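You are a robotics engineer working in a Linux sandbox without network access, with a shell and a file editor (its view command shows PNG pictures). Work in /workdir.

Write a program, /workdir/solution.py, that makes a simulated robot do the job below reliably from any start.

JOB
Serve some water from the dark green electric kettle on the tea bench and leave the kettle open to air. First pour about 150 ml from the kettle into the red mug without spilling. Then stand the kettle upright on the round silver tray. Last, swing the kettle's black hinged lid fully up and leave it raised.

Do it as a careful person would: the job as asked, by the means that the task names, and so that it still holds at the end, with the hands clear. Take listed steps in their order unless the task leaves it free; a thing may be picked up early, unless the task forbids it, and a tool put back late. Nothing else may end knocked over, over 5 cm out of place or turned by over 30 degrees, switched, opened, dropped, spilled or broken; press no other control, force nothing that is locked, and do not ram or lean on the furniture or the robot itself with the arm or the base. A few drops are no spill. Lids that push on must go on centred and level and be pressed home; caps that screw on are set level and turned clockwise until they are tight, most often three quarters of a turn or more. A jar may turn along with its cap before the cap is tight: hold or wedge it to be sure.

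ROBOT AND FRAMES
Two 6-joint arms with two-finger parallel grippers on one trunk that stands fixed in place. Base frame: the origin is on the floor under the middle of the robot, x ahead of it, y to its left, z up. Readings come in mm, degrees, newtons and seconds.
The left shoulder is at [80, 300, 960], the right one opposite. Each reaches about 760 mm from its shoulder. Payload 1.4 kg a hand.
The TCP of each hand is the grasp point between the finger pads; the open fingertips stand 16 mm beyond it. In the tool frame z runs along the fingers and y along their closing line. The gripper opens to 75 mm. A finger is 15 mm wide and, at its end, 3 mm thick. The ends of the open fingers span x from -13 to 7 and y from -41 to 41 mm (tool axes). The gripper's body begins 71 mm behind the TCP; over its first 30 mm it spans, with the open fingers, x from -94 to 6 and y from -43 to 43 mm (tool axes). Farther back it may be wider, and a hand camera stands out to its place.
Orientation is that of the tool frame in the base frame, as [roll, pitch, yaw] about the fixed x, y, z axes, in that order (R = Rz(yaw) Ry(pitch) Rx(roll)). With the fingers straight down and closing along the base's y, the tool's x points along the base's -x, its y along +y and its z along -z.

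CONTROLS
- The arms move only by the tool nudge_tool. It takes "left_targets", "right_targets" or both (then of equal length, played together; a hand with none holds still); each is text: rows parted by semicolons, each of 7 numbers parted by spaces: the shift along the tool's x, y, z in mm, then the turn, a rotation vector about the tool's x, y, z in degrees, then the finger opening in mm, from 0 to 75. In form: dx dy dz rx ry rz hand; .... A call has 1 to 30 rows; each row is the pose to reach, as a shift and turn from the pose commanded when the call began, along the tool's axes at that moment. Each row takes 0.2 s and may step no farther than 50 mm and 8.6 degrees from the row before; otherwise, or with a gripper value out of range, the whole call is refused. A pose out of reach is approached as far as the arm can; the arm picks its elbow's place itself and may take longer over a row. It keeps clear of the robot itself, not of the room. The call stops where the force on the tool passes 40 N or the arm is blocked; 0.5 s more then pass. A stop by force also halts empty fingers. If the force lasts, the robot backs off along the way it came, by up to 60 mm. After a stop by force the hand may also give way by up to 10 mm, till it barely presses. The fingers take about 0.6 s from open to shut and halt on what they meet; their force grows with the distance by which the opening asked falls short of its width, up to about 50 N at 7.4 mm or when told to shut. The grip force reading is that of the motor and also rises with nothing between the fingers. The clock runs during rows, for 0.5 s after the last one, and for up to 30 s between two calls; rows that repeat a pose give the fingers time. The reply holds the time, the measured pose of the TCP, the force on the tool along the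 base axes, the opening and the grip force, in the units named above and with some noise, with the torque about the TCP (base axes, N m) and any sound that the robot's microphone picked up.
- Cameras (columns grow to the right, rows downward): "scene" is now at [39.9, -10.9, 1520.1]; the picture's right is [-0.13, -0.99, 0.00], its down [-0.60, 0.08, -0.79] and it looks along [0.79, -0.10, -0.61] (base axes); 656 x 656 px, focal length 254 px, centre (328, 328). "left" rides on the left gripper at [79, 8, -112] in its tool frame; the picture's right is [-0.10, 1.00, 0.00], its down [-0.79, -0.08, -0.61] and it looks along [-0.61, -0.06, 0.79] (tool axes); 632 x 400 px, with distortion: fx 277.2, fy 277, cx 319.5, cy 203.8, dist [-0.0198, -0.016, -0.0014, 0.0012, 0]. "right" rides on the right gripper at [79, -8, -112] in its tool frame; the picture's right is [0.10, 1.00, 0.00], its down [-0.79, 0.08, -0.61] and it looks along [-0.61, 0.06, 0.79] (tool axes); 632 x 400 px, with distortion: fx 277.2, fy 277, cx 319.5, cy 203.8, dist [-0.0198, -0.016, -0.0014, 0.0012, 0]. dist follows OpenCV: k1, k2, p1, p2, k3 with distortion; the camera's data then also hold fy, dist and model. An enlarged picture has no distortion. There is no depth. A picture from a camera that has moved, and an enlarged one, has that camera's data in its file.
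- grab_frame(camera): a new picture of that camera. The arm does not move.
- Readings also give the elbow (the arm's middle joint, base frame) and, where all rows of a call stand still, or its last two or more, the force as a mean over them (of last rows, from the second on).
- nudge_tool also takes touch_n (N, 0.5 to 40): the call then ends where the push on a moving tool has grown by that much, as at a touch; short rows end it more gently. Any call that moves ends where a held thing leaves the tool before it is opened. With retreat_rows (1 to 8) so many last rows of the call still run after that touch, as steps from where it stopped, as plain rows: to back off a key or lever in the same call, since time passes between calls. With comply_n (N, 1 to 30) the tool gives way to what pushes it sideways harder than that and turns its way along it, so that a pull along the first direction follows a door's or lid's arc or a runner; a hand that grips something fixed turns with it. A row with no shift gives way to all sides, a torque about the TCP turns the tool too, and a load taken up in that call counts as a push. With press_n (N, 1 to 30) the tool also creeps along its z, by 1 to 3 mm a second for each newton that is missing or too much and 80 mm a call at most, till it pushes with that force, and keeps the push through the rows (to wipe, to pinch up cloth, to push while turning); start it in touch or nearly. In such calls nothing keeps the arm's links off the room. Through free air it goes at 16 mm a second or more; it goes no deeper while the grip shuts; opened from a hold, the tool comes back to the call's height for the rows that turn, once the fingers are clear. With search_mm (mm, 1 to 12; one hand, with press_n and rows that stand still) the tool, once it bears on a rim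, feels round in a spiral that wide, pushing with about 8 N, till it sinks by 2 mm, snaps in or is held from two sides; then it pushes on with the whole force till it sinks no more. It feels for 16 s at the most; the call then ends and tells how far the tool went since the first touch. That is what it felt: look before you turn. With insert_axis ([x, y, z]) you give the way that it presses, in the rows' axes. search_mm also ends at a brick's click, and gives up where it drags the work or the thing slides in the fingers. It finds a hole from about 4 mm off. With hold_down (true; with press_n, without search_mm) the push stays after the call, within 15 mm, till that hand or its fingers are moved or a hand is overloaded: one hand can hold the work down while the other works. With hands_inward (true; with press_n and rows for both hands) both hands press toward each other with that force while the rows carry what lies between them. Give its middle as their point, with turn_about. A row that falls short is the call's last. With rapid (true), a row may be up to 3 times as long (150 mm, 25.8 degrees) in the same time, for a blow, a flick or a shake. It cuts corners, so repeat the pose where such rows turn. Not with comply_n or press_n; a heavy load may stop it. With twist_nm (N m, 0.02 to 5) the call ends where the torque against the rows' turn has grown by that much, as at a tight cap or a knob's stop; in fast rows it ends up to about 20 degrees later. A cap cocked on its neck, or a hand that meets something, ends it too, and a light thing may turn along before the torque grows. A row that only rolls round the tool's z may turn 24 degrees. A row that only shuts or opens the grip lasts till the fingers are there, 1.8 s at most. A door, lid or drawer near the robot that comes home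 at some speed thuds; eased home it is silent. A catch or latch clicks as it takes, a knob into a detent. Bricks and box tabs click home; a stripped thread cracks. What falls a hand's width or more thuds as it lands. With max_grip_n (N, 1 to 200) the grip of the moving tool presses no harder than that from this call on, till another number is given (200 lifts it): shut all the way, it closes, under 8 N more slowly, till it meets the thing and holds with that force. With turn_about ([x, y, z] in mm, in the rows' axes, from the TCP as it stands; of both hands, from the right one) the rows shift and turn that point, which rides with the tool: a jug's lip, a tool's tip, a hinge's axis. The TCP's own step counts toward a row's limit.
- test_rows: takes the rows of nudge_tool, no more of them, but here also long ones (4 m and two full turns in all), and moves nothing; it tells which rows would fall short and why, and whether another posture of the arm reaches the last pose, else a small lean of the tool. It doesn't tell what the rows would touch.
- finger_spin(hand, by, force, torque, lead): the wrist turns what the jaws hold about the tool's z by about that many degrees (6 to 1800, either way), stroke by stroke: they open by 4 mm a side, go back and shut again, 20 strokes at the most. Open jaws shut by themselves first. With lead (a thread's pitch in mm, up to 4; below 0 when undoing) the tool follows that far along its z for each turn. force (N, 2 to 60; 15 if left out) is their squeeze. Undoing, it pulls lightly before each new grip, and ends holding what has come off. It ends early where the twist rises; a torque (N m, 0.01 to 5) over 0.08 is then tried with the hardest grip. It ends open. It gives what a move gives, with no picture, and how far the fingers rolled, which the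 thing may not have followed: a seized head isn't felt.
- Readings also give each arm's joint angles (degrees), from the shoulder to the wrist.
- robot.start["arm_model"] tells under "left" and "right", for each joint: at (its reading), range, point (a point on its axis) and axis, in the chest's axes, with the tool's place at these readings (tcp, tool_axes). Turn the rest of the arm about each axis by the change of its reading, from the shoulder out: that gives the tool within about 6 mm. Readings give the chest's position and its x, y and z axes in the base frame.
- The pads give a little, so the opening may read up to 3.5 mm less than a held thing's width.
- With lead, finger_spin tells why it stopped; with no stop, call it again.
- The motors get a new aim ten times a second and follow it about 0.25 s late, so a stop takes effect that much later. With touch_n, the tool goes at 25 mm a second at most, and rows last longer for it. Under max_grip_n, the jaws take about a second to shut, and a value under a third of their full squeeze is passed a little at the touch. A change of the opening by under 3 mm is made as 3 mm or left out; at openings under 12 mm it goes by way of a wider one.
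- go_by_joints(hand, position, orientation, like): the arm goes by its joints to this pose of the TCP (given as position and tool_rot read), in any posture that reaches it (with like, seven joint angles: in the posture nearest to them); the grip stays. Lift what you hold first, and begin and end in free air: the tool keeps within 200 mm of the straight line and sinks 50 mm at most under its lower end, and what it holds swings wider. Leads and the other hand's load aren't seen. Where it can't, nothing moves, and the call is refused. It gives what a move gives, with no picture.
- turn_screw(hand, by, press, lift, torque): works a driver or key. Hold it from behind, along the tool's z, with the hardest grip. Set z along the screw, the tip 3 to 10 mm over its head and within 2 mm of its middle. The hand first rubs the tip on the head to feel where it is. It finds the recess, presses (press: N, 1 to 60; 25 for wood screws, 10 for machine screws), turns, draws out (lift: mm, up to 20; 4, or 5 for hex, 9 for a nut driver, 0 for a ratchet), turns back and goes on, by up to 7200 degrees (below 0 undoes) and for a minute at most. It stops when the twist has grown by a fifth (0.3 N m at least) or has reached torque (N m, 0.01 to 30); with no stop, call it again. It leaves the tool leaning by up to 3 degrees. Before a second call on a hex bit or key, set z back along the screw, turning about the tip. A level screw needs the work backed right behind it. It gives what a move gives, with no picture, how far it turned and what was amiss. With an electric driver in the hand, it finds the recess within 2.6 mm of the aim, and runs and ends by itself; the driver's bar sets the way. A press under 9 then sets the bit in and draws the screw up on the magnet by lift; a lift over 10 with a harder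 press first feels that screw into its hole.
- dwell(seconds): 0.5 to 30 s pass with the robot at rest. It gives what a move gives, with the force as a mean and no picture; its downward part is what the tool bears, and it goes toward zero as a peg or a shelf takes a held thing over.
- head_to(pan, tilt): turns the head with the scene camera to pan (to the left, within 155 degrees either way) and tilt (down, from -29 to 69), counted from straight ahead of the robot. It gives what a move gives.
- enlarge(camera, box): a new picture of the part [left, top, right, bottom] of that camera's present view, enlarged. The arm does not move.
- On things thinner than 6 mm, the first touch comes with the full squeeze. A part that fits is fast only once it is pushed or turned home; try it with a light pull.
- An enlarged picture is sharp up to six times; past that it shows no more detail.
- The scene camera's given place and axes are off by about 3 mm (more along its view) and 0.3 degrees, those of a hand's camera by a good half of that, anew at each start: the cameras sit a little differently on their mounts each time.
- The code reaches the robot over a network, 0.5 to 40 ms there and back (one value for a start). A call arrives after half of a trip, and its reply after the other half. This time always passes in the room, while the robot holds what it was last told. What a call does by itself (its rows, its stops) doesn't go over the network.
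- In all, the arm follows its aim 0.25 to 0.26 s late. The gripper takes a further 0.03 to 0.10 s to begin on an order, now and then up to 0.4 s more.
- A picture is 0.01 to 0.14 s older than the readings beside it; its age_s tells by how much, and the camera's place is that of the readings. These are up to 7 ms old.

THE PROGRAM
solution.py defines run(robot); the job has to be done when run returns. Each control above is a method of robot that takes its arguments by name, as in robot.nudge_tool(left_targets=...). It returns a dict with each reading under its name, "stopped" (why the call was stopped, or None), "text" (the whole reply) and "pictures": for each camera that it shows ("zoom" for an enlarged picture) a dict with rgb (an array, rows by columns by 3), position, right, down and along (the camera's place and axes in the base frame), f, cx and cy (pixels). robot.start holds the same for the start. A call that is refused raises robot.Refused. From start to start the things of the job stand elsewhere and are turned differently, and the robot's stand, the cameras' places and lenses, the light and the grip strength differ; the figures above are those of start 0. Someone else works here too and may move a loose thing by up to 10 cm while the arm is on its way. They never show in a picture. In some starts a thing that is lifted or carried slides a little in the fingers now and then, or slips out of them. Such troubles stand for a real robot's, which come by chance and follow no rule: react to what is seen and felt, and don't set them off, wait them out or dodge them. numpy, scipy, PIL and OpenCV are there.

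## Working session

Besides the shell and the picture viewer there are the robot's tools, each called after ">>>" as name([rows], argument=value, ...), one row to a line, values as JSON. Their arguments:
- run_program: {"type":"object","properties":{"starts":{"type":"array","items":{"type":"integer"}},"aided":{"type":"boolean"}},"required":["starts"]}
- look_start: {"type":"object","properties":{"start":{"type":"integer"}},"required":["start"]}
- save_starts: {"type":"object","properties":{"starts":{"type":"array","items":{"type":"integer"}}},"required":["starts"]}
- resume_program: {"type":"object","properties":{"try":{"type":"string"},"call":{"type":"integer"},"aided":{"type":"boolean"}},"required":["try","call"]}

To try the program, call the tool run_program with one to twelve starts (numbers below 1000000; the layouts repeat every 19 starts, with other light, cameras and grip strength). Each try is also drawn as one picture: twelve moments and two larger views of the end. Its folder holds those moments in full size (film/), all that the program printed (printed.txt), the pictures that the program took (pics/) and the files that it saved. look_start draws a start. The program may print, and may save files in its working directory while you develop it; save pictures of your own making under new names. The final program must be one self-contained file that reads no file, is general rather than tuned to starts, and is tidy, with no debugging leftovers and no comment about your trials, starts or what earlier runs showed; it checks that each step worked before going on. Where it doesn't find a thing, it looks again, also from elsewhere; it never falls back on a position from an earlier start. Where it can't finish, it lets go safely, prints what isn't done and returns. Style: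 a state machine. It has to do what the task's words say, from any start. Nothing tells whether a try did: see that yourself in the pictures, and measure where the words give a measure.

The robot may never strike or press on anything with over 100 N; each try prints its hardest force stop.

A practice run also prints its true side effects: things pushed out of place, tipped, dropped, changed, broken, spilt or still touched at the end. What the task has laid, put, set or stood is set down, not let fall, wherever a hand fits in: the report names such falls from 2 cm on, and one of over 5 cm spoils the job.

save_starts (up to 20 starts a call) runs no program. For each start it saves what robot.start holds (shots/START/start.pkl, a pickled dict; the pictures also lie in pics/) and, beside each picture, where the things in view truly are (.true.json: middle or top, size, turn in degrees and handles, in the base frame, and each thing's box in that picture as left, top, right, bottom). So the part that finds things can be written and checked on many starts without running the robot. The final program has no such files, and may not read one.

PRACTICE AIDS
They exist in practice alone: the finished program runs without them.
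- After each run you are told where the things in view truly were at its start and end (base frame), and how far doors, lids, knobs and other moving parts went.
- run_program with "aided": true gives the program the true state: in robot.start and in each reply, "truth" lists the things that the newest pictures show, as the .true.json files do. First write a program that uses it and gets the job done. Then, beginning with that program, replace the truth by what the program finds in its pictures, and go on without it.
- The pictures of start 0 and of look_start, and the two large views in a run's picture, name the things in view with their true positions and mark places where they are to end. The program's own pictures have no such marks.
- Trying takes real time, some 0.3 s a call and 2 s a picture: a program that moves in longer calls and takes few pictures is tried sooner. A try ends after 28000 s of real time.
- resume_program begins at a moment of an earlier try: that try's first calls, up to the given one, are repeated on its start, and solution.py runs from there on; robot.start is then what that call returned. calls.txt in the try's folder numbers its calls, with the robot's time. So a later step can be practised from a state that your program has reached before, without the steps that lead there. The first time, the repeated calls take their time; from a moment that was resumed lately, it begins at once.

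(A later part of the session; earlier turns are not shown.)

>>> run_program(starts=[1], aided=true)

```text
start 1: the program ran to its end; ended at 2 s after 4 calls; force stops 0; side effects: none; picture: runs/002_start1/film.png
truly, at the start (base frame, mm): kettle middle [550.0, 149.0, 1018.0], turned -90.0 degrees; mug middle [531.0, -308.0, 969.0], turned 104.0 degrees; serving tray top [550.0, -60.0, 922.0], turned 0.0 degrees; kettle lid middle [551.0, 177.0, 1119.0], turned to -0.0 degrees (shut 0.0, open 82.0); kettle switch middle [453.0, 125.0, 942.0], turned to -0.0 degrees (shut 0.0, open 14.0); saucer middle [670.0, 280.0, 928.0], turned -115.0 degrees; spoons drawer middle [528.0, 121.0, 764.0], slid to 0.0 (shut 0.0, open 336.0); tokens drawer middle [528.0, -330.0, 764.0], slid to 0.0 (shut 0.0, open 336.0); tea glass middle [660.0, -380.0, 966.0], turned 150.0 degrees; serving tray middle [550.0, -60.0, 930.0], turned 0.0 degrees
truly, at the end (base frame, mm): kettle middle [550.0, 149.0, 1018.0], turned -90.0 degrees; mug middle [531.0, -308.0, 969.0], turned 104.0 degrees; serving tray top [550.0, -60.0, 922.0], turned 0.0 degrees; kettle lid middle [551.0, 177.0, 1119.0], turned to -0.0 degrees (shut 0.0, open 82.0); kettle switch middle [453.0, 125.0, 942.0], turned to -0.0 degrees (shut 0.0, open 14.0); saucer middle [670.0, 280.0, 928.0], turned -115.0 degrees; spoons drawer middle [528.0, 121.0, 764.0], slid to 0.0 (shut 0.0, open 336.0); tokens drawer middle [528.0, -330.0, 764.0], slid to 0.0 (shut 0.0, open 336.0); tea glass middle [660.0, -380.0, 966.0], turned 150.0 degrees; serving tray middle [550.0, -60.0, 930.0], turned 0.0 degrees
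truly, parts that move: kettle lid turns from 0 (shut) to 82 (open) degrees: -0 at the start, -0 to -0 on the way, -0 at the end; kettle switch turns from 0 (shut) to 14 (open) degrees: -0 at the start, -0 to -0 on the way, -0 at the end; spoons drawer slides from 0 (shut) to 336 (open) mm: 0 at the start, 0 to 0 on the way, 0 at the end; tokens drawer slides from 0 (shut) to 336 (open) mm: 0 at the start, 0 to 0 on the way, 0 at the end
], 'left_grip_width': 75.1, 'left_finger_force': 0.1, 'left_joint angles': [0.3, 4.9, 0.0, 87.4, 87.9, 90.4, 0.3], 'left_elbow': [102.1, 299.9, 1223.1], 'left hand out of reach, approached as far as the arm can': 'row 1 (row 1: joint 4 at its end (1 is at the shoulder); short by 40.0 mm and 0.0 degrees)', 'right_position': [236.7, -462.8, 1034.6], 'right_tool_rot': [-179.5, -0.1, 179.8], 'right_wrist_force': [0.7, 0.0, 0.0], 'right_torque': [0.03, 0.01, -0.01], 'right_grip_width': 75.1, 'right_finger_force': 0.2, 'right_joint angles': [-36.2, 1.4, 0.0, 90.8, 87.6, 90.5, -36.0], 'right_elbow': [81.1, -315.0, 1223.8], "left joints allow a turn about the tool's z of": [120.0, -120.0], 'chest position': [0.0, -0.1, 960.2], 'chest axes': [[1.0, 0.0, 0.0], [0.0, 1.0, 0.0], [0.0, 0.0, 1.0]], 'head pan, tilt': [-4.2, 40.7], 'truth': [{'name': 'kettle', 'centre': [550.0, 149.0, 1018.0], 'size': [219.0, 156.0, 196.0], 'yaw': -90.0, 'tilt': 0, 'foot_top_z': [920.0, 1116.0], 'handles': [[550.0, 55.0, 1033.0]]}, {'name': 'mug', 'centre': [531.0, -308.0, 969.0], 'size': [117.0, 78.0, 98.0], 'yaw': 104.0, 'tilt': 0, 'foot_top_z': [920.0, 1018.0], 'handles': [[519.0, -258.0, 976.0]]}, {'name': 'serving tray', 'top': [550.0, -60.0, 922.0], 'size': [140.0, 140.0], 'yaw': 0.0}, {'name': 'kettle lid', 'centre': [551.0, 177.0, 1119.0], 'handles': [[550.0, 193.0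, 1142.0]], 'moves': 'turns', 'axis': [1.0, 0.0, 0.0], 'pivot': [550.0, 118.0, 1119.0], 'now': -0.0, 'shut_open': [0.0, 82.0]}, {'name': 'kettle switch', 'centre': [453.0, 125.0, 942.0], 'handles': [[449.0, 122.0, 946.0]], 'moves': 'turns', 'axis': [0.5, -0.87, 0.0], 'pivot': [487.0, 144.0, 942.0], 'now': -0.0, 'shut_open': [0.0, 14.0]}, {'name': 'saucer', 'centre': [670.0, 280.0, 928.0], 'size': [112.0, 97.0, 16.0], 'yaw': -115.0, 'tilt': 0, 'foot_top_z': [920.0, 936.0]}, {'name': 'spoons drawer', 'centre': [528.0, 121.0, 764.0], 'handles': [[350.0, 121.0, 762.0]], 'moves': 'slides', 'axis': [-1.0, 0.0, 0.0], 'now': 0.0, 'shut_open': [0.0, 336.0]}, {'name': 'tokens drawer', 'centre': [528.0, -330.0, 764.0], 'handles': [[350.0, -330.0, 762.0]], 'moves': 'slides', 'axis': [-1.0, 0.0, 0.0], 'now': 0.0, 'shut_open': [0.0, 336.0]}, {'name': 'tea glass', 'centre': [660.0, -380.0, 966.0], 'size': [62.0, 62.0, 92.0], 'yaw': 150.0, 'tilt': 0, 'foot_top_z': [920.0, 1012.0]}, {'name': 'serving tray', 'centre': [550.0, -60.0, 930.0], 'size': [230.0, 230.0, 20.0], 'yaw': 0.0, 'tilt': 0, 'foot_top_z': [920.0, 940.0]}]} dict_keys([])
```

```bash
cd /workdir; ls -R runs/002_start1; cut -c1-900 runs/002_start1/printed.txt; cat runs/002_start1/calls.txt
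```

```text
runs/002_start1:
calls.txt
film
film.png
pics
printed.txt
solution.py

runs/002_start1/film:
00_0s.png
01_0s.png
02_0s.png
03_0s.png
04_0s.png
05_0s.png
06_0s.png
07_0s.png
08_0s.png
09_2s.png
10_2s.png
11_2s.png

runs/002_start1/pics:
000_left.json
000_left.png
000_right.json
000_right.png
000_scene.json
000_scene.png
001_scene.json
001_scene.png
<class 'list'> [{'name': 'kettle', 'centre': [550.0, 149.0, 1018.0], 'size': [219.0, 156.0, 196.0], 'yaw': -90.0, 'tilt': 0, 'foot_top_z': [920.0, 1116.0], 'handles': [[550.0, 55.0, 1033.0]]}, {'name': 'mug', 'centre': [531.0, -308.0, 969.0], 'size': [117.0, 78.0, 98.0], 'yaw': 104.0, 'tilt': 0, 'foot_top_z': [920.0, 1018.0], 'handles': [[519.0, -258.0, 976.0]]}, {'name': 'serving tray', 'top': [550.0, -60.0, 922.0], 'size': [140.0, 140.0], 'yaw': 0.0}, {'name': 'kettle lid', 'centre': [551.0, 177.0, 1119.0], 'handles': [[550.0, 193.0, 1142.0]], 'moves': 'turns', 'axis': [1.0, 0.0, 0.0], 'pivot': [550.0, 118.0, 1119.0], 'now': -0.0, 'shut_open': [0.0, 82.0]}, {'name': 'kettle switch', 'centre': [453.0, 125.0, 942.0], 'handles': [[449.0, 122.0, 946.0]], 'moves': 'turns', 'axis': [0.5, -0.87, 0.0], 'pivot': [487.0, 144.0, 942.0], 'now': -0.0, 'shut_open': [0.0, 14.0]}, {'name': 'saucer', '
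taken
dict_keys(['stopped', 'text', 'taken', 'truth', 'pictures'])
clock: 1.6
left_position: [304.7, 299.4, 1033.1]
left_tool_rot: [179.6, -0.2, -180.0]
left_wrist_force: [0.1, -0.1, -0.3]
left_mean force: [-0.05, 0.0, 0.13]
left_torque: [-0.01, 0.03, 0.0]
left_grip_width: 75.1
left_finger_force: 0.1
left_joint angles: [0.3, 4.9, 0.0, 87.4, 87.9, 90.4, 0.3]
left_elbow: [102.1, 299.9, 1223.1]
right_position: [236.7, -462.8, 1034.6]
right_tool_rot: [-179.5, -0.1, 179.8]
right_wrist_force: [1.4, -0.5, -0.2]
right_mean force: [0.12, -0.18, 0.02]
right_torque: [-0.01, -0.03, 0.0]
right_grip_width: 75.1
right_finger_force: 0.0
right_joint angles: [-36.2, 1.4, 0.0, 90.8, 87.6, 90.5, -36.0]
right_elbow: [81.1, -315.0, 1223.8]
chest position: [0.0, -0.1, 960.2]
chest axes: [[1.0, 0.0, 0.0], [0.0, 1.0, 0.0], [0.0, 0.0, 1.0]]
head pan, tilt: [-4.2, 40.7]
{'stopped': None, 'text': 'left hand would fall short: row 1, 2 (row 1: joint 4 at its end (1 is at the shoulder); short by 100.0 mm and 0.0 degrees; no clear posture reaches the last pose from here)', 'left hand would fall short': 'row 1, 2 (row 1: joint 4 at its end (1 is at the shoulder); short by 100.0 mm and 0.0 degrees; no clear posture reaches the last pose from here)', 'truth': [{'name': 'kettle', 'centre': [550.0, 149.0, 1018.0], 'size': [219.0, 156.0, 196.0], 'yaw': -90.0, 'tilt': 0, 'foot_top_z': [920.0, 1116.0], 'handles': [[550.0, 55.0, 1033.0]]}, {'name': 'mug', 'centre': [531.0, -308.0, 969.0], 'size': [117.0, 78.0, 98.0], 'yaw': 104.0, 'tilt': 0, 'foot_top_z': [920.0, 1018.0], 'handles': [[519.0, -258.0, 976.0]]}, {'name': 'serving tray', 'top': [550.0, -60.0, 922.0], 'size': [140.0, 140.0], 'yaw': 0.0}, {'name': 'kettle lid', 'centre': [551.0, 177.0, 1119.0], 'handles': 
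{'stopped': None, 'text': "clock: 2.3\nleft_position: [304.7, 299.4, 1033.1]\nleft_tool_rot: [179.6, -0.2, -180.0]\nleft_wrist_force: [-0.3, -0.4, -0.6]\nleft_torque: [-0.04, 0.02, 0.0]\nleft_grip_width: 75.1\nleft_finger_force: 0.1\nleft_joint angles: [0.3, 4.9, 0.0, 87.4, 87.9, 90.4, 0.3]\nleft_elbow: [102.1, 299.9, 1223.1]\nleft hand out of reach, approached as far as the arm can: row 1 (row 1: joint 4 at its end (1 is at the shoulder); short by 40.0 mm and 0.0 degrees)\nright_position: [236.7, -462.8, 1034.6]\nright_tool_rot: [-179.5, -0.1, 179.8]\nright_wrist_force: [0.7, 0.0, 0.0]\nright_torque: [0.03, 0.01, -0.01]\nright_grip_width: 75.1\nright_finger_force: 0.2\nright_joint angles: [-36.2, 1.4, 0.0, 90.8, 87.6, 90.5, -36.0]\nright_elbow: [81.1, -315.0, 1223.8]\nleft joints allow a turn about the tool's z of: [120.0, -120.0]\nchest position: [0.0, -0.1, 960.2]\nchest axes: [[1.0, 
1 0.0 s grab_frame
2 1.6 s dwell
3 1.6 s test_rows
4 2.3 s nudge_tool
```

View /workdir/runs/002_start1/film.png

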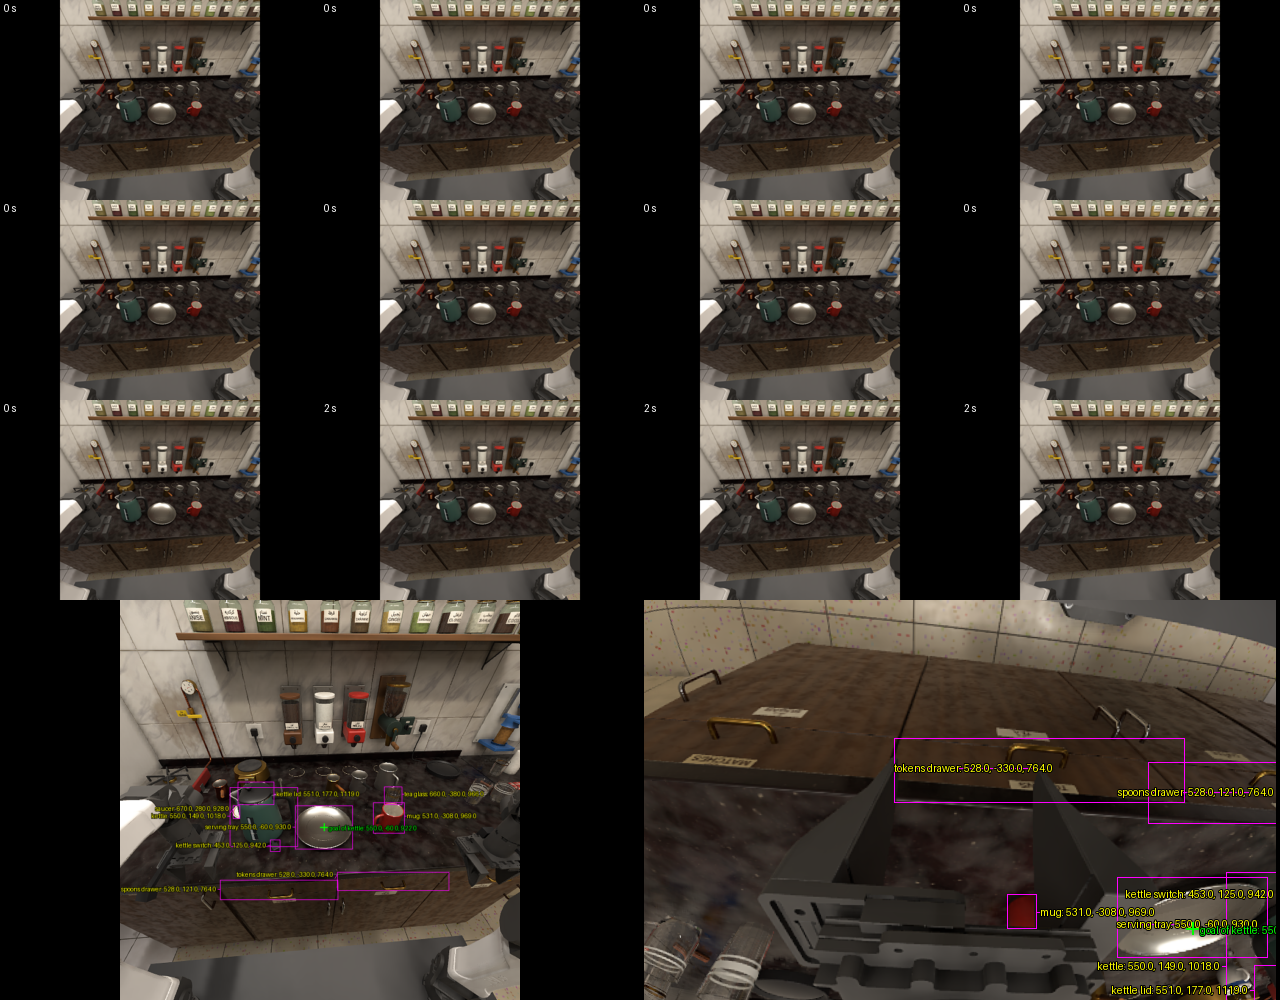

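```bash
cd /workdir; cat > solution.py <<'EOF'
import numpy as np, pickle
def run(robot):
    things = robot.start["truth"]
    c = robot.start["pictures"]["scene"]
    def pr(p):
        d = np.array(p)-c["position"]
        z = d@c["along"]
        return c["cx"]+c["f"]*(d@c["right"])/z, c["cy"]+c["f"]*(d@c["down"])/z, z
    for n, R in (("kettle", 160), ("kettle lid", 100), ("mug", 90), ("serving tray", 140)):
        x = [x for x in things if x["name"] == n and "centre" in x][0]
        cx, cy, z = pr(x["centre"])
        h = R*c["f"]/z
        r = robot.enlarge(camera="scene", box=[int(cx-h), int(cy-h), int(cx+h), int(cy+h)])
        print(r["text"], [int(cx-h), int(cy-h), int(cx+h), int(cy+h)])
        p = r["pictures"]["zoom"]
        print({k: (v if k != "rgb" else v.shape) for k, v in p.items()})
EOF
```

```text
(no output)
```

>>> run_program(starts=[1,4,5], aided=true)

```text
start 1: the program ran to its end; ended at 0 s after 4 calls; force stops 0; side effects: none; picture: runs/003_start1/film.png
truly, at the start (base frame, mm): kettle middle [550.0, 149.0, 1018.0], turned -90.0 degrees; mug middle [531.0, -308.0, 969.0], turned 104.0 degrees; serving tray top [550.0, -60.0, 922.0], turned 0.0 degrees; kettle lid middle [551.0, 177.0, 1119.0], turned to -0.0 degrees (shut 0.0, open 82.0); kettle switch middle [453.0, 125.0, 942.0], turned to -0.0 degrees (shut 0.0, open 14.0); saucer middle [670.0, 280.0, 928.0], turned -115.0 degrees; spoons drawer middle [528.0, 121.0, 764.0], slid to 0.0 (shut 0.0, open 336.0); tokens drawer middle [528.0, -330.0, 764.0], slid to 0.0 (shut 0.0, open 336.0); tea glass middle [660.0, -380.0, 966.0], turned 150.0 degrees; serving tray middle [550.0, -60.0, 930.0], turned 0.0 degrees
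truly, at the end (base frame, mm): kettle middle [550.0, 149.0, 1018.0], turned -90.0 degrees; mug middle [531.0, -308.0, 969.0], turned 104.0 degrees; serving tray top [550.0, -60.0, 922.0], turned 0.0 degrees; kettle lid middle [551.0, 177.0, 1119.0], turned to -0.0 degrees (shut 0.0, open 82.0); kettle switch middle [453.0, 125.0, 942.0], turned to -0.0 degrees (shut 0.0, open 14.0); saucer middle [670.0, 280.0, 928.0], turned -115.0 degrees; spoons drawer middle [528.0, 121.0, 764.0], slid to 0.0 (shut 0.0, open 336.0); tokens drawer middle [528.0, -330.0, 764.0], slid to 0.0 (shut 0.0, open 336.0); tea glass middle [660.0, -380.0, 966.0], turned 150.0 degrees; serving tray middle [550.0, -60.0, 930.0], turned 0.0 degrees
truly, parts that move: kettle lid turns from 0 (shut) to 82 (open) degrees: -0 at the start, -0 to -0 on the way, -0 at the end; kettle switch turns from 0 (shut) to 14 (open) degrees: -0 at the start, -0 to -0 on the way, -0 at the end; spoons drawer slides from 0 (shut) to 336 (open) mm: 0 at the start, 0 to 0 on the way, 0 at the end; tokens drawer slides from 0 (shut) to 336 (open) mm: 0 at the start, 0 to 0 on the way, 0 at the end
4.69 times; it has an f, cx and cy of its own [173, 280, 313, 420]
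{'position': array([  38.3,   -6.2, 1515.3]), 'right': array([-0.0731, -0.9973,  0.    ]), 'down': array([-0.6498,  0.0476, -0.7586]), 'along': array([ 0.7566, -0.0554, -0.6516]), 'f': 1442.4, 'cx': 726.3, 'cy': 224.9, 'age_s': 0.028, 'rgb': (656, 656, 3)}
6.83 times; it has an f, cx and cy of its own [173, 268, 269, 364]
{'position': array([  38.3,   -6.2, 1515.3]), 'right': array([-0.0731, -0.9973,  0.    ]), 'down': array([-0.6498,  0.0476, -0.7586]), 'along': array([ 0.7566, -0.0554, -0.6516]), 'f': 2103.5, 'cx': 1059.2, 'cy': 410.0, 'age_s': 0.034, 'rgb': (656, 656, 3)}
8.75 times; it has an f, cx and cy of its own [400, 323, 474, 398]
{'position': array([  38.3,   -6.2, 1515.3]), 'right': array([-0.0731, -0.9973,  0.    ]), 'down': array([-0.6498,  0.0476, -0.7586]), 'along': array([ 0.7566, -0.0554, -0.6516]), 'f': 2692.5, 'cx': -625.4, 'cy': 43.7, 'age_s': 0.031, 'rgb': (656, 656, 3)}
5.86 times; it has an f, cx and cy of its own [278, 315, 390, 427]
{'position': array([  38.3,   -6.2, 1515.3]), 'right': array([-0.0731, -0.9973,  0.    ]), 'down': array([-0.6498,  0.0476, -0.7586]), 'along': array([ 0.7566, -0.0554, -0.6516]), 'f': 1803.0, 'cx': 292.9, 'cy': 76.1, 'age_s': 0.051, 'rgb': (656, 656, 3)}

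start 4: the program ran to its end; ended at 0 s after 4 calls; force stops 0; side effects: none; picture: runs/003_start4/film.png
truly, at the start (base frame, mm): kettle middle [502.0, 183.0, 1018.0], turned 91.0 degrees; mug middle [565.0, -303.0, 969.0], turned -91.0 degrees; serving tray top [550.0, -60.0, 922.0], turned 0.0 degrees; kettle lid middle [501.0, 155.0, 1119.0], turned to -0.0 degrees (shut 0.0, open 82.0); saucer middle [670.0, 280.0, 928.0], turned -115.0 degrees; spoons drawer middle [528.0, 121.0, 764.0], slid to 0.0 (shut 0.0, open 336.0); tokens drawer middle [528.0, -330.0, 764.0], slid to 0.0 (shut 0.0, open 336.0); tea glass middle [660.0, -380.0, 966.0], turned 150.0 degrees; serving tray middle [550.0, -60.0, 930.0], turned 0.0 degrees
truly, at the end (base frame, mm): kettle middle [502.0, 183.0, 1018.0], turned 91.0 degrees; mug middle [565.0, -303.0, 969.0], turned -91.0 degrees; serving tray top [550.0, -60.0, 922.0], turned 0.0 degrees; kettle lid middle [501.0, 155.0, 1119.0], turned to -0.0 degrees (shut 0.0, open 82.0); saucer middle [670.0, 280.0, 928.0], turned -115.0 degrees; spoons drawer middle [528.0, 121.0, 764.0], slid to 0.0 (shut 0.0, open 336.0); tokens drawer middle [528.0, -330.0, 764.0], slid to 0.0 (shut 0.0, open 336.0); tea glass middle [660.0, -380.0, 966.0], turned 150.0 degrees; serving tray middle [550.0, -60.0, 930.0], turned 0.0 degrees
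truly, parts that move: kettle lid turns from 0 (shut) to 82 (open) degrees: -0 at the start, -0 to -0 on the way, -0 at the end; spoons drawer slides from 0 (shut) to 336 (open) mm: 0 at the start, 0 to 0 on the way, 0 at the end; tokens drawer slides from 0 (shut) to 336 (open) mm: 0 at the start, 0 to 0 on the way, 0 at the end
4.49 times; it has an f, cx and cy of its own [172, 222, 317, 368]
{'position': array([2.9400e+01, 1.0000e-01, 1.4999e+03]), 'right': array([ 0.0015, -1.    ,  0.    ]), 'down': array([-0.7842, -0.0012, -0.6205]), 'along': array([ 0.6205,  0.0009, -0.7842]), 'f': 1369.8, 'cx': 703.2, 'cy': 476.3, 'age_s': 0.041, 'rgb': (656, 656, 3)}
6.31 times; it has an f, cx and cy of its own [196, 207, 300, 310]
{'position': array([2.9400e+01, 1.0000e-01, 1.4999e+03]), 'right': array([ 0.0015, -1.    ,  0.    ]), 'down': array([-0.7842, -0.0012, -0.6205]), 'along': array([ 0.6205,  0.0009, -0.7842]), 'f': 1923.0, 'cx': 832.6, 'cy': 766.4, 'age_s': 0.028, 'rgb': (656, 656, 3)}
8.99 times; it has an f, cx and cy of its own [415, 254, 488, 327]
{'position': array([2.9400e+01, 1.0000e-01, 1.4999e+03]), 'right': array([ 0.0015, -1.    ,  0.    ]), 'down': array([-0.7842, -0.0012, -0.6205]), 'along': array([ 0.6205,  0.0009, -0.7842]), 'f': 2739.6, 'cx': -781.8, 'cy': 665.0, 'age_s': 0.014, 'rgb': (656, 656, 3)}
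5.91 times; it has an f, cx and cy of its own [296, 250, 407, 361]
{'position': array([2.9400e+01, 1.0000e-01, 1.4999e+03]), 'right': array([ 0.0015, -1.    ,  0.    ]), 'down': array([-0.7842, -0.0012, -0.6205]), 'along': array([ 0.6205,  0.0009, -0.7842]), 'f': 1801.7, 'cx': 189.1, 'cy': 461.0, 'age_s': 0.034, 'rgb': (656, 656, 3)}

start 5: the program ran to its end; ended at 0 s after 4 calls; force stops 0; side effects: none; picture: runs/003_start5/film.png
truly, at the start (base frame, mm): kettle middle [457.0, 227.0, 1018.0], turned -163.0 degrees; mug middle [526.0, -318.0, 969.0], turned 71.0 degrees; serving tray top [494.0, -93.0, 922.0], turned 14.0 degrees; kettle lid middle [484.0, 234.0, 1119.0], turned to -0.0 degrees (shut 0.0, open 82.0); kettle switch middle [406.0, 312.0, 942.0], turned to -0.0 degrees (shut 0.0, open 14.0); saucer middle [670.0, 230.0, 928.0], turned -115.0 degrees; tokens drawer middle [528.0, -380.0, 764.0], slid to 0.0 (shut 0.0, open 336.0); spoons drawer middle [528.0, 71.0, 764.0], slid to 0.0 (shut 0.0, open 336.0); tea glass middle [660.0, -430.0, 966.0], turned 150.0 degrees; serving tray middle [494.0, -93.0, 930.0], turned 14.0 degrees
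truly, at the end (base frame, mm): kettle middle [457.0, 227.0, 1018.0], turned -163.0 degrees; mug middle [526.0, -318.0, 969.0], turned 71.0 degrees; serving tray top [494.0, -93.0, 922.0], turned 14.0 degrees; kettle lid middle [484.0, 234.0, 1119.0], turned to -0.0 degrees (shut 0.0, open 82.0); kettle switch middle [406.0, 312.0, 942.0], turned to -0.0 degrees (shut 0.0, open 14.0); saucer middle [670.0, 230.0, 928.0], turned -115.0 degrees; tokens drawer middle [528.0, -380.0, 764.0], slid to 0.0 (shut 0.0, open 336.0); spoons drawer middle [528.0, 71.0, 764.0], slid to 0.0 (shut 0.0, open 336.0); tea glass middle [660.0, -430.0, 966.0], turned 150.0 degrees; serving tray middle [494.0, -93.0, 930.0], turned 14.0 degrees
truly, parts that move: kettle lid turns from 0 (shut) to 82 (open) degrees: -0 at the start, -0 to -0 on the way, -0 at the end; kettle switch turns from 0 (shut) to 14 (open) degrees: -0 at the start, -0 to -0 on the way, -0 at the end; tokens drawer slides from 0 (shut) to 336 (open) mm: 0 at the start, 0 to 0 on the way, 0 at the end; spoons drawer slides from 0 (shut) to 336 (open) mm: 0 at the start, 0 to 0 on the way, 0 at the end
4.26 times; it has an f, cx and cy of its own [150, 273, 304, 427]
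{'position': array([  35.4,    3. , 1509.4]), 'right': array([ 0.0368, -0.9993,  0.    ]), 'down': array([-0.7037, -0.0259, -0.71  ]), 'along': array([ 0.7096,  0.0262, -0.7042]), 'f': 1339.6, 'cx': 758.2, 'cy': 234.3, 'age_s': 0.069, 'rgb': (656, 656, 3)}
6.25 times; it has an f, cx and cy of its own [163, 252, 268, 357]
{'position': array([  35.4,    3. , 1509.4]), 'right': array([ 0.0368, -0.9993,  0.    ]), 'down': array([-0.7037, -0.0259, -0.71  ]), 'along': array([ 0.7096,  0.0262, -0.7042]), 'f': 1964.8, 'cx': 1030.9, 'cy': 474.8, 'age_s': 0.075, 'rgb': (656, 656, 3)}
8.30 times; it has an f, cx and cy of its own [436, 309, 515, 387]
{'position': array([  35.4,    3. , 1509.4]), 'right': array([ 0.0368, -0.9993,  0.    ]), 'down': array([-0.7037, -0.0259, -0.71  ]), 'along': array([ 0.7096,  0.0262, -0.7042]), 'f': 2611.4, 'cx': -896.8, 'cy': 161.9, 'age_s': 0.092, 'rgb': (656, 656, 3)}
5.42 times; it has an f, cx and cy of its own [316, 306, 436, 427]
{'position': array([  35.4,    3. , 1509.4]), 'right': array([ 0.0368, -0.9993,  0.    ]), 'down': array([-0.7037, -0.0259, -0.71  ]), 'along': array([ 0.7096,  0.0262, -0.7042]), 'f': 1705.0, 'cx': 67.8, 'cy': 119.3, 'age_s': 0.065, 'rgb': (656, 656, 3)}
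```

```bash
cd /workdir; ls runs/003_start1/pics; cat > mont.py <<'EOF'
import sys
from PIL import Image, ImageDraw
def mont(files, out, cols=3, w=656, gamma=1.0):
    ims=[]
    for f in files:
        im=Image.open(f).convert('RGB')
        im=im.resize((w,int(im.height*w/im.width)),Image.LANCZOS)
        if gamma!=1: im=im.point(lambda v:int(255*(v/255)**gamma))
        ImageDraw.Draw(im).text((3,3),'/'.join(f.split('/')[-3:]),fill=(255,255,0))
        ims.append(im)
    h=max(i.height for i in ims)
    rows=(len(ims)+cols-1)//cols
    W=Image.new('RGB',(cols*w,rows*h))
    for j,im in enumerate(ims): W.paste(im,((j%cols)*w,(j//cols)*h))
    W.save(out)
if __name__=='__main__':
    mont(sys.argv[5:],sys.argv[1],int(sys.argv[2]),int(sys.argv[3]),float(sys.argv[4]))
EOF
python3 mont.py pics/a.png 3 656 0.7 runs/003_start{1,4,5}/pics/001_*.png runs/003_start{1,4,5}/pics/002_*.png;python3 mont.py pics/b.png 3 500 1 runs/003_start{1,4,5}/pics/003_*.png runs/003_start{1,4,5}/pics/004_*.png
```

```text
000_left.json
000_left.png
000_right.json
000_right.png
000_scene.json
000_scene.png
001_zoom.json
001_zoom.png
002_zoom.json
002_zoom.png
003_zoom.json
003_zoom.png
004_zoom.json
004_zoom.png
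```

View /workdir/pics/a.png

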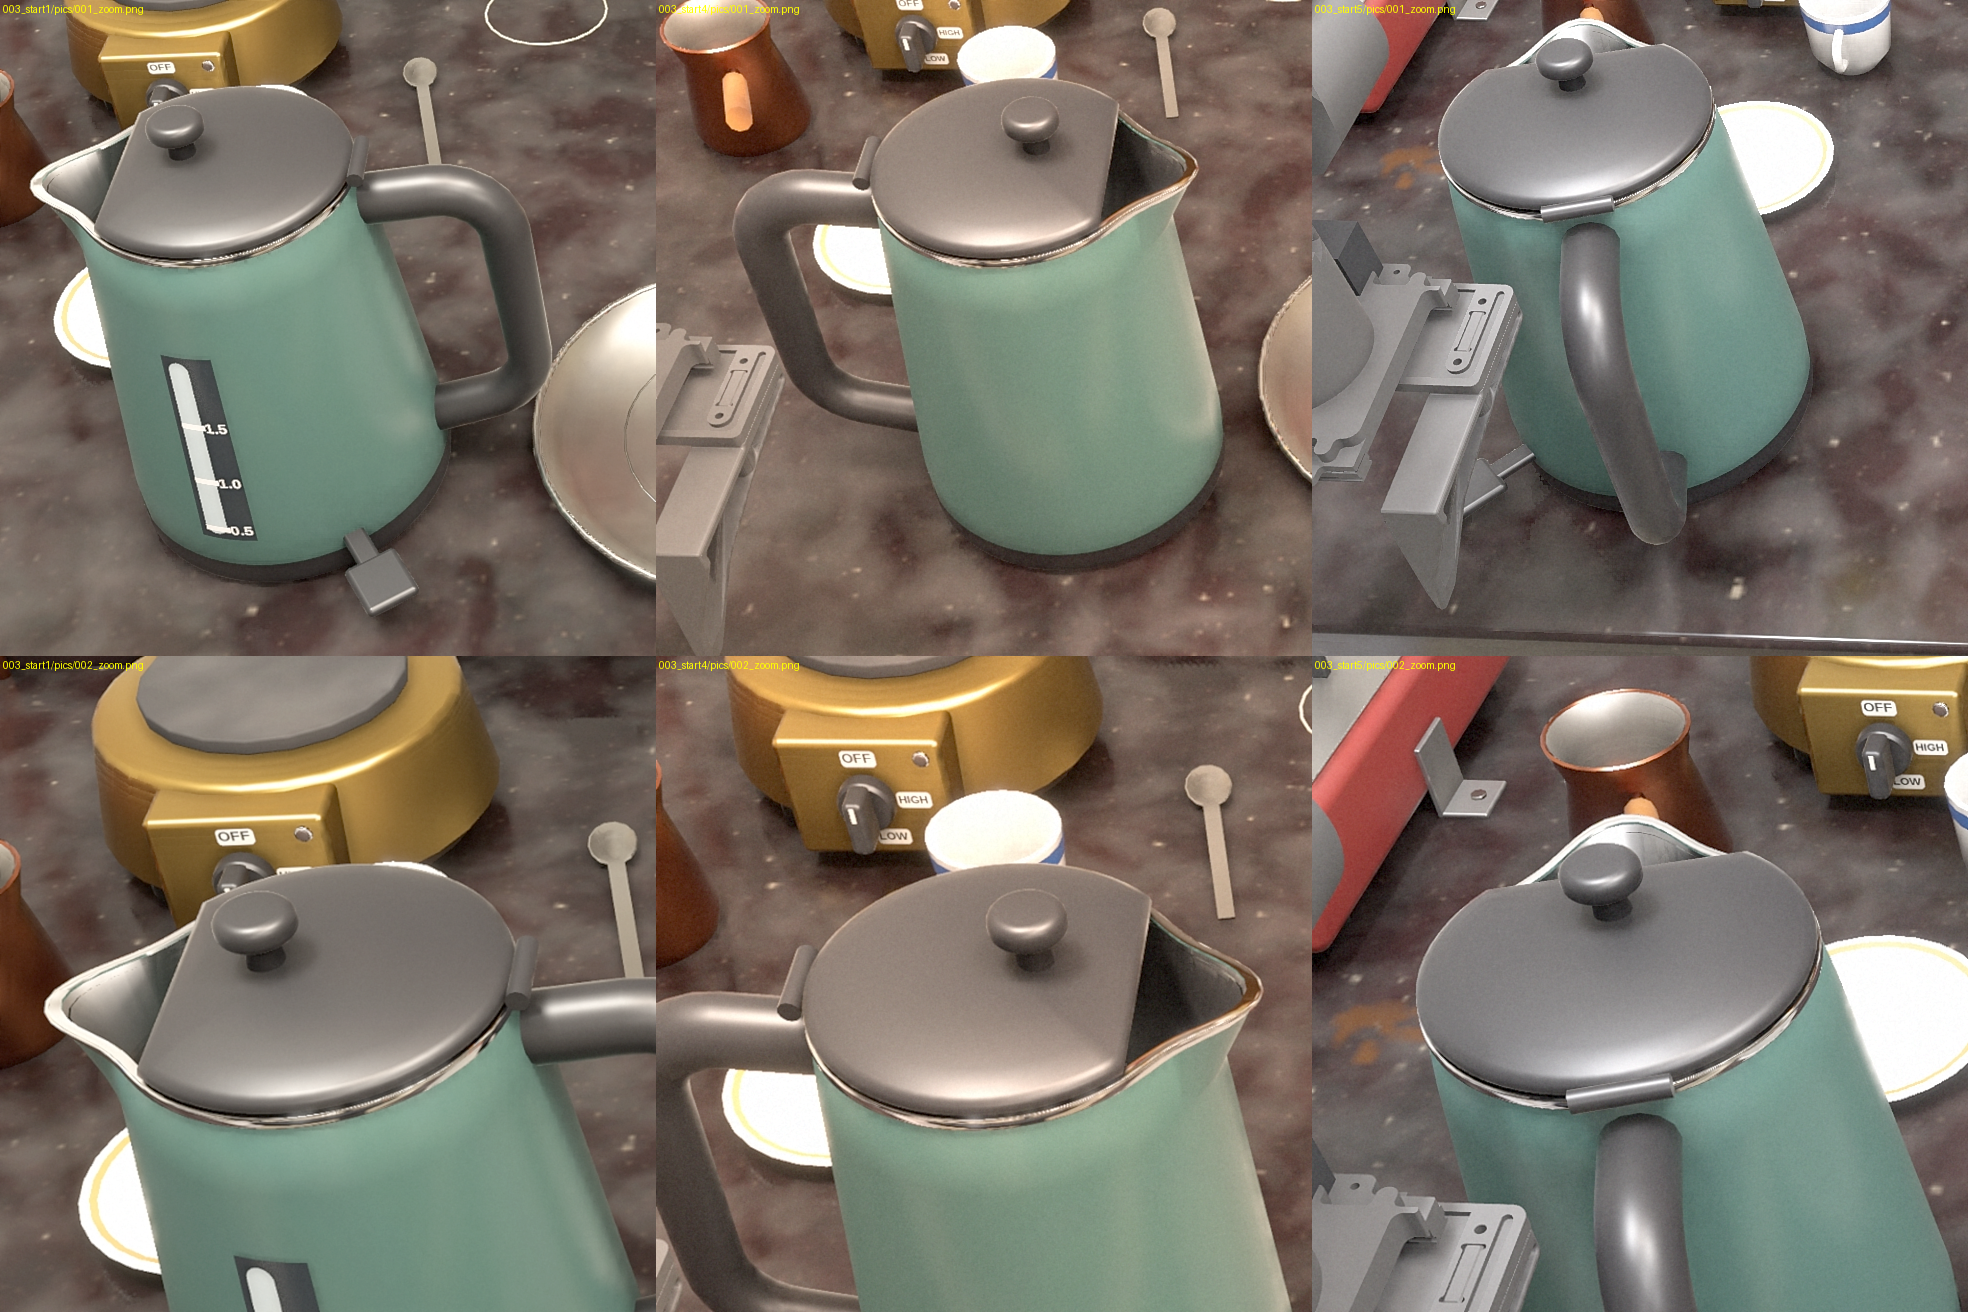

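View /workdir/pics/b.png

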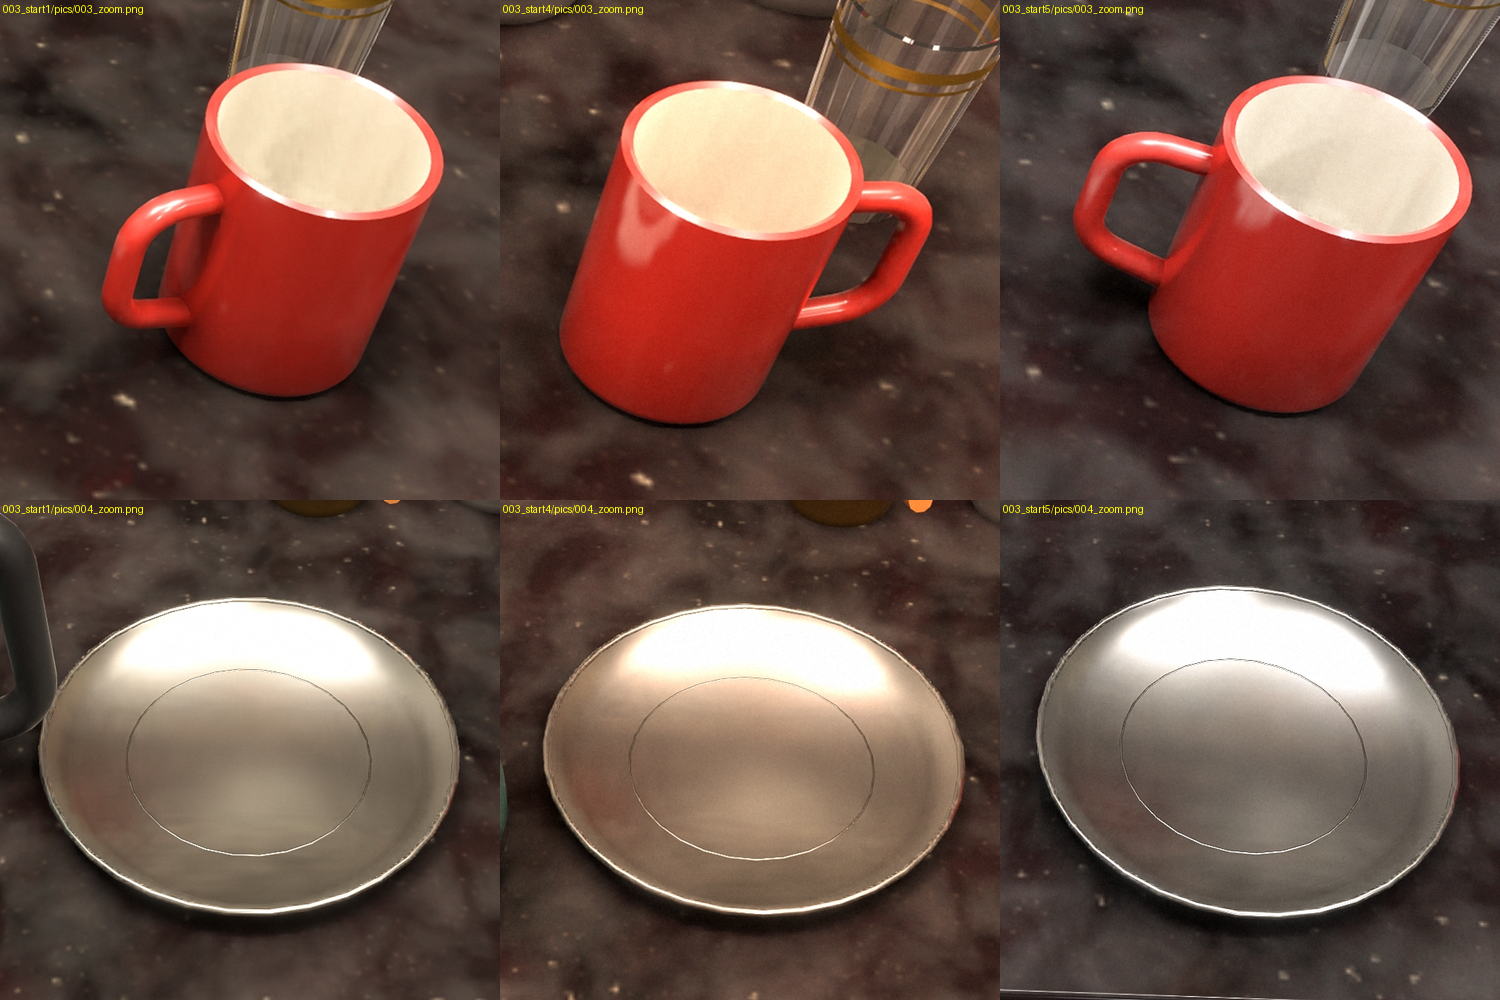

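```bash
cd /workdir; cat > geo.py <<'EOF'
import json, numpy as np, cv2
def load(f):
    c=json.load(open(f+'.json'))
    for k in('position','right','down','along'): c[k]=np.array(c[k],float)
    c['rgb']=cv2.imread(f+'.png')[:,:,::-1].copy()
    return c
def proj(c,P):
    d=np.asarray(P,float)-c['position']
    z=d@c['along']; x=d@c['right']/z; y=d@c['down']/z
    if 'dist' in c:
        k1,k2,p1,p2,k3=c['dist']; r=x*x+y*y; s=1+k1*r+k2*r*r+k3*r**3
        x,y=x*s+2*p1*x*y+p2*(r+2*x*x), y*s+p1*(r+2*y*y)+2*p2*x*y
    return np.stack([c['cx']+c['f']*x,c['cy']+c.get('fy',c['f'])*y],-1)
EOF
python3 - <<'EOF'
from geo import *
outs=[]
for run,cen,yaw in(('003_start1',(550,149),-90),('003_start4',(502,183),91)):
    c=load(f'runs/{run}/pics/001_zoom')
    h=np.array([np.cos(np.radians(yaw)),np.sin(np.radians(yaw)),0])
    S=4
    u=np.arange(-130,130,1/S); z=np.arange(1160,900,-1/S)
    U,Z=np.meshgrid(u,z)
    P=np.array([cen[0],cen[1],0])+U[...,None]*h+Z[...,None]*np.array([0,0,1])
    uv=proj(c,P).astype(np.float32)-0.5
    im=cv2.remap(c['rgb'],uv[...,0],uv[...,1],cv2.INTER_LINEAR)
    im=(255*(im/255)**0.6).astype(np.uint8)
    for a in range(-120,130,20):
        cv2.line(im,((a+130)*S,0),((a+130)*S,1040),(255,255,0),1); cv2.putText(im,str(a),((a+130)*S,12),0,0.4,(255,255,0))
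    for a in range(920,1160,20):
        cv2.line(im,(0,(1160-a)*S),(1040,(1160-a)*S),(255,255,0),1); cv2.putText(im,str(a-920),(0,(1160-a)*S),0,0.4,(255,255,0))
    outs.append(im)
cv2.imwrite('pics/a.png',np.hstack(outs)[:,:,::-1])
EOF
```

```text
(no output)
```

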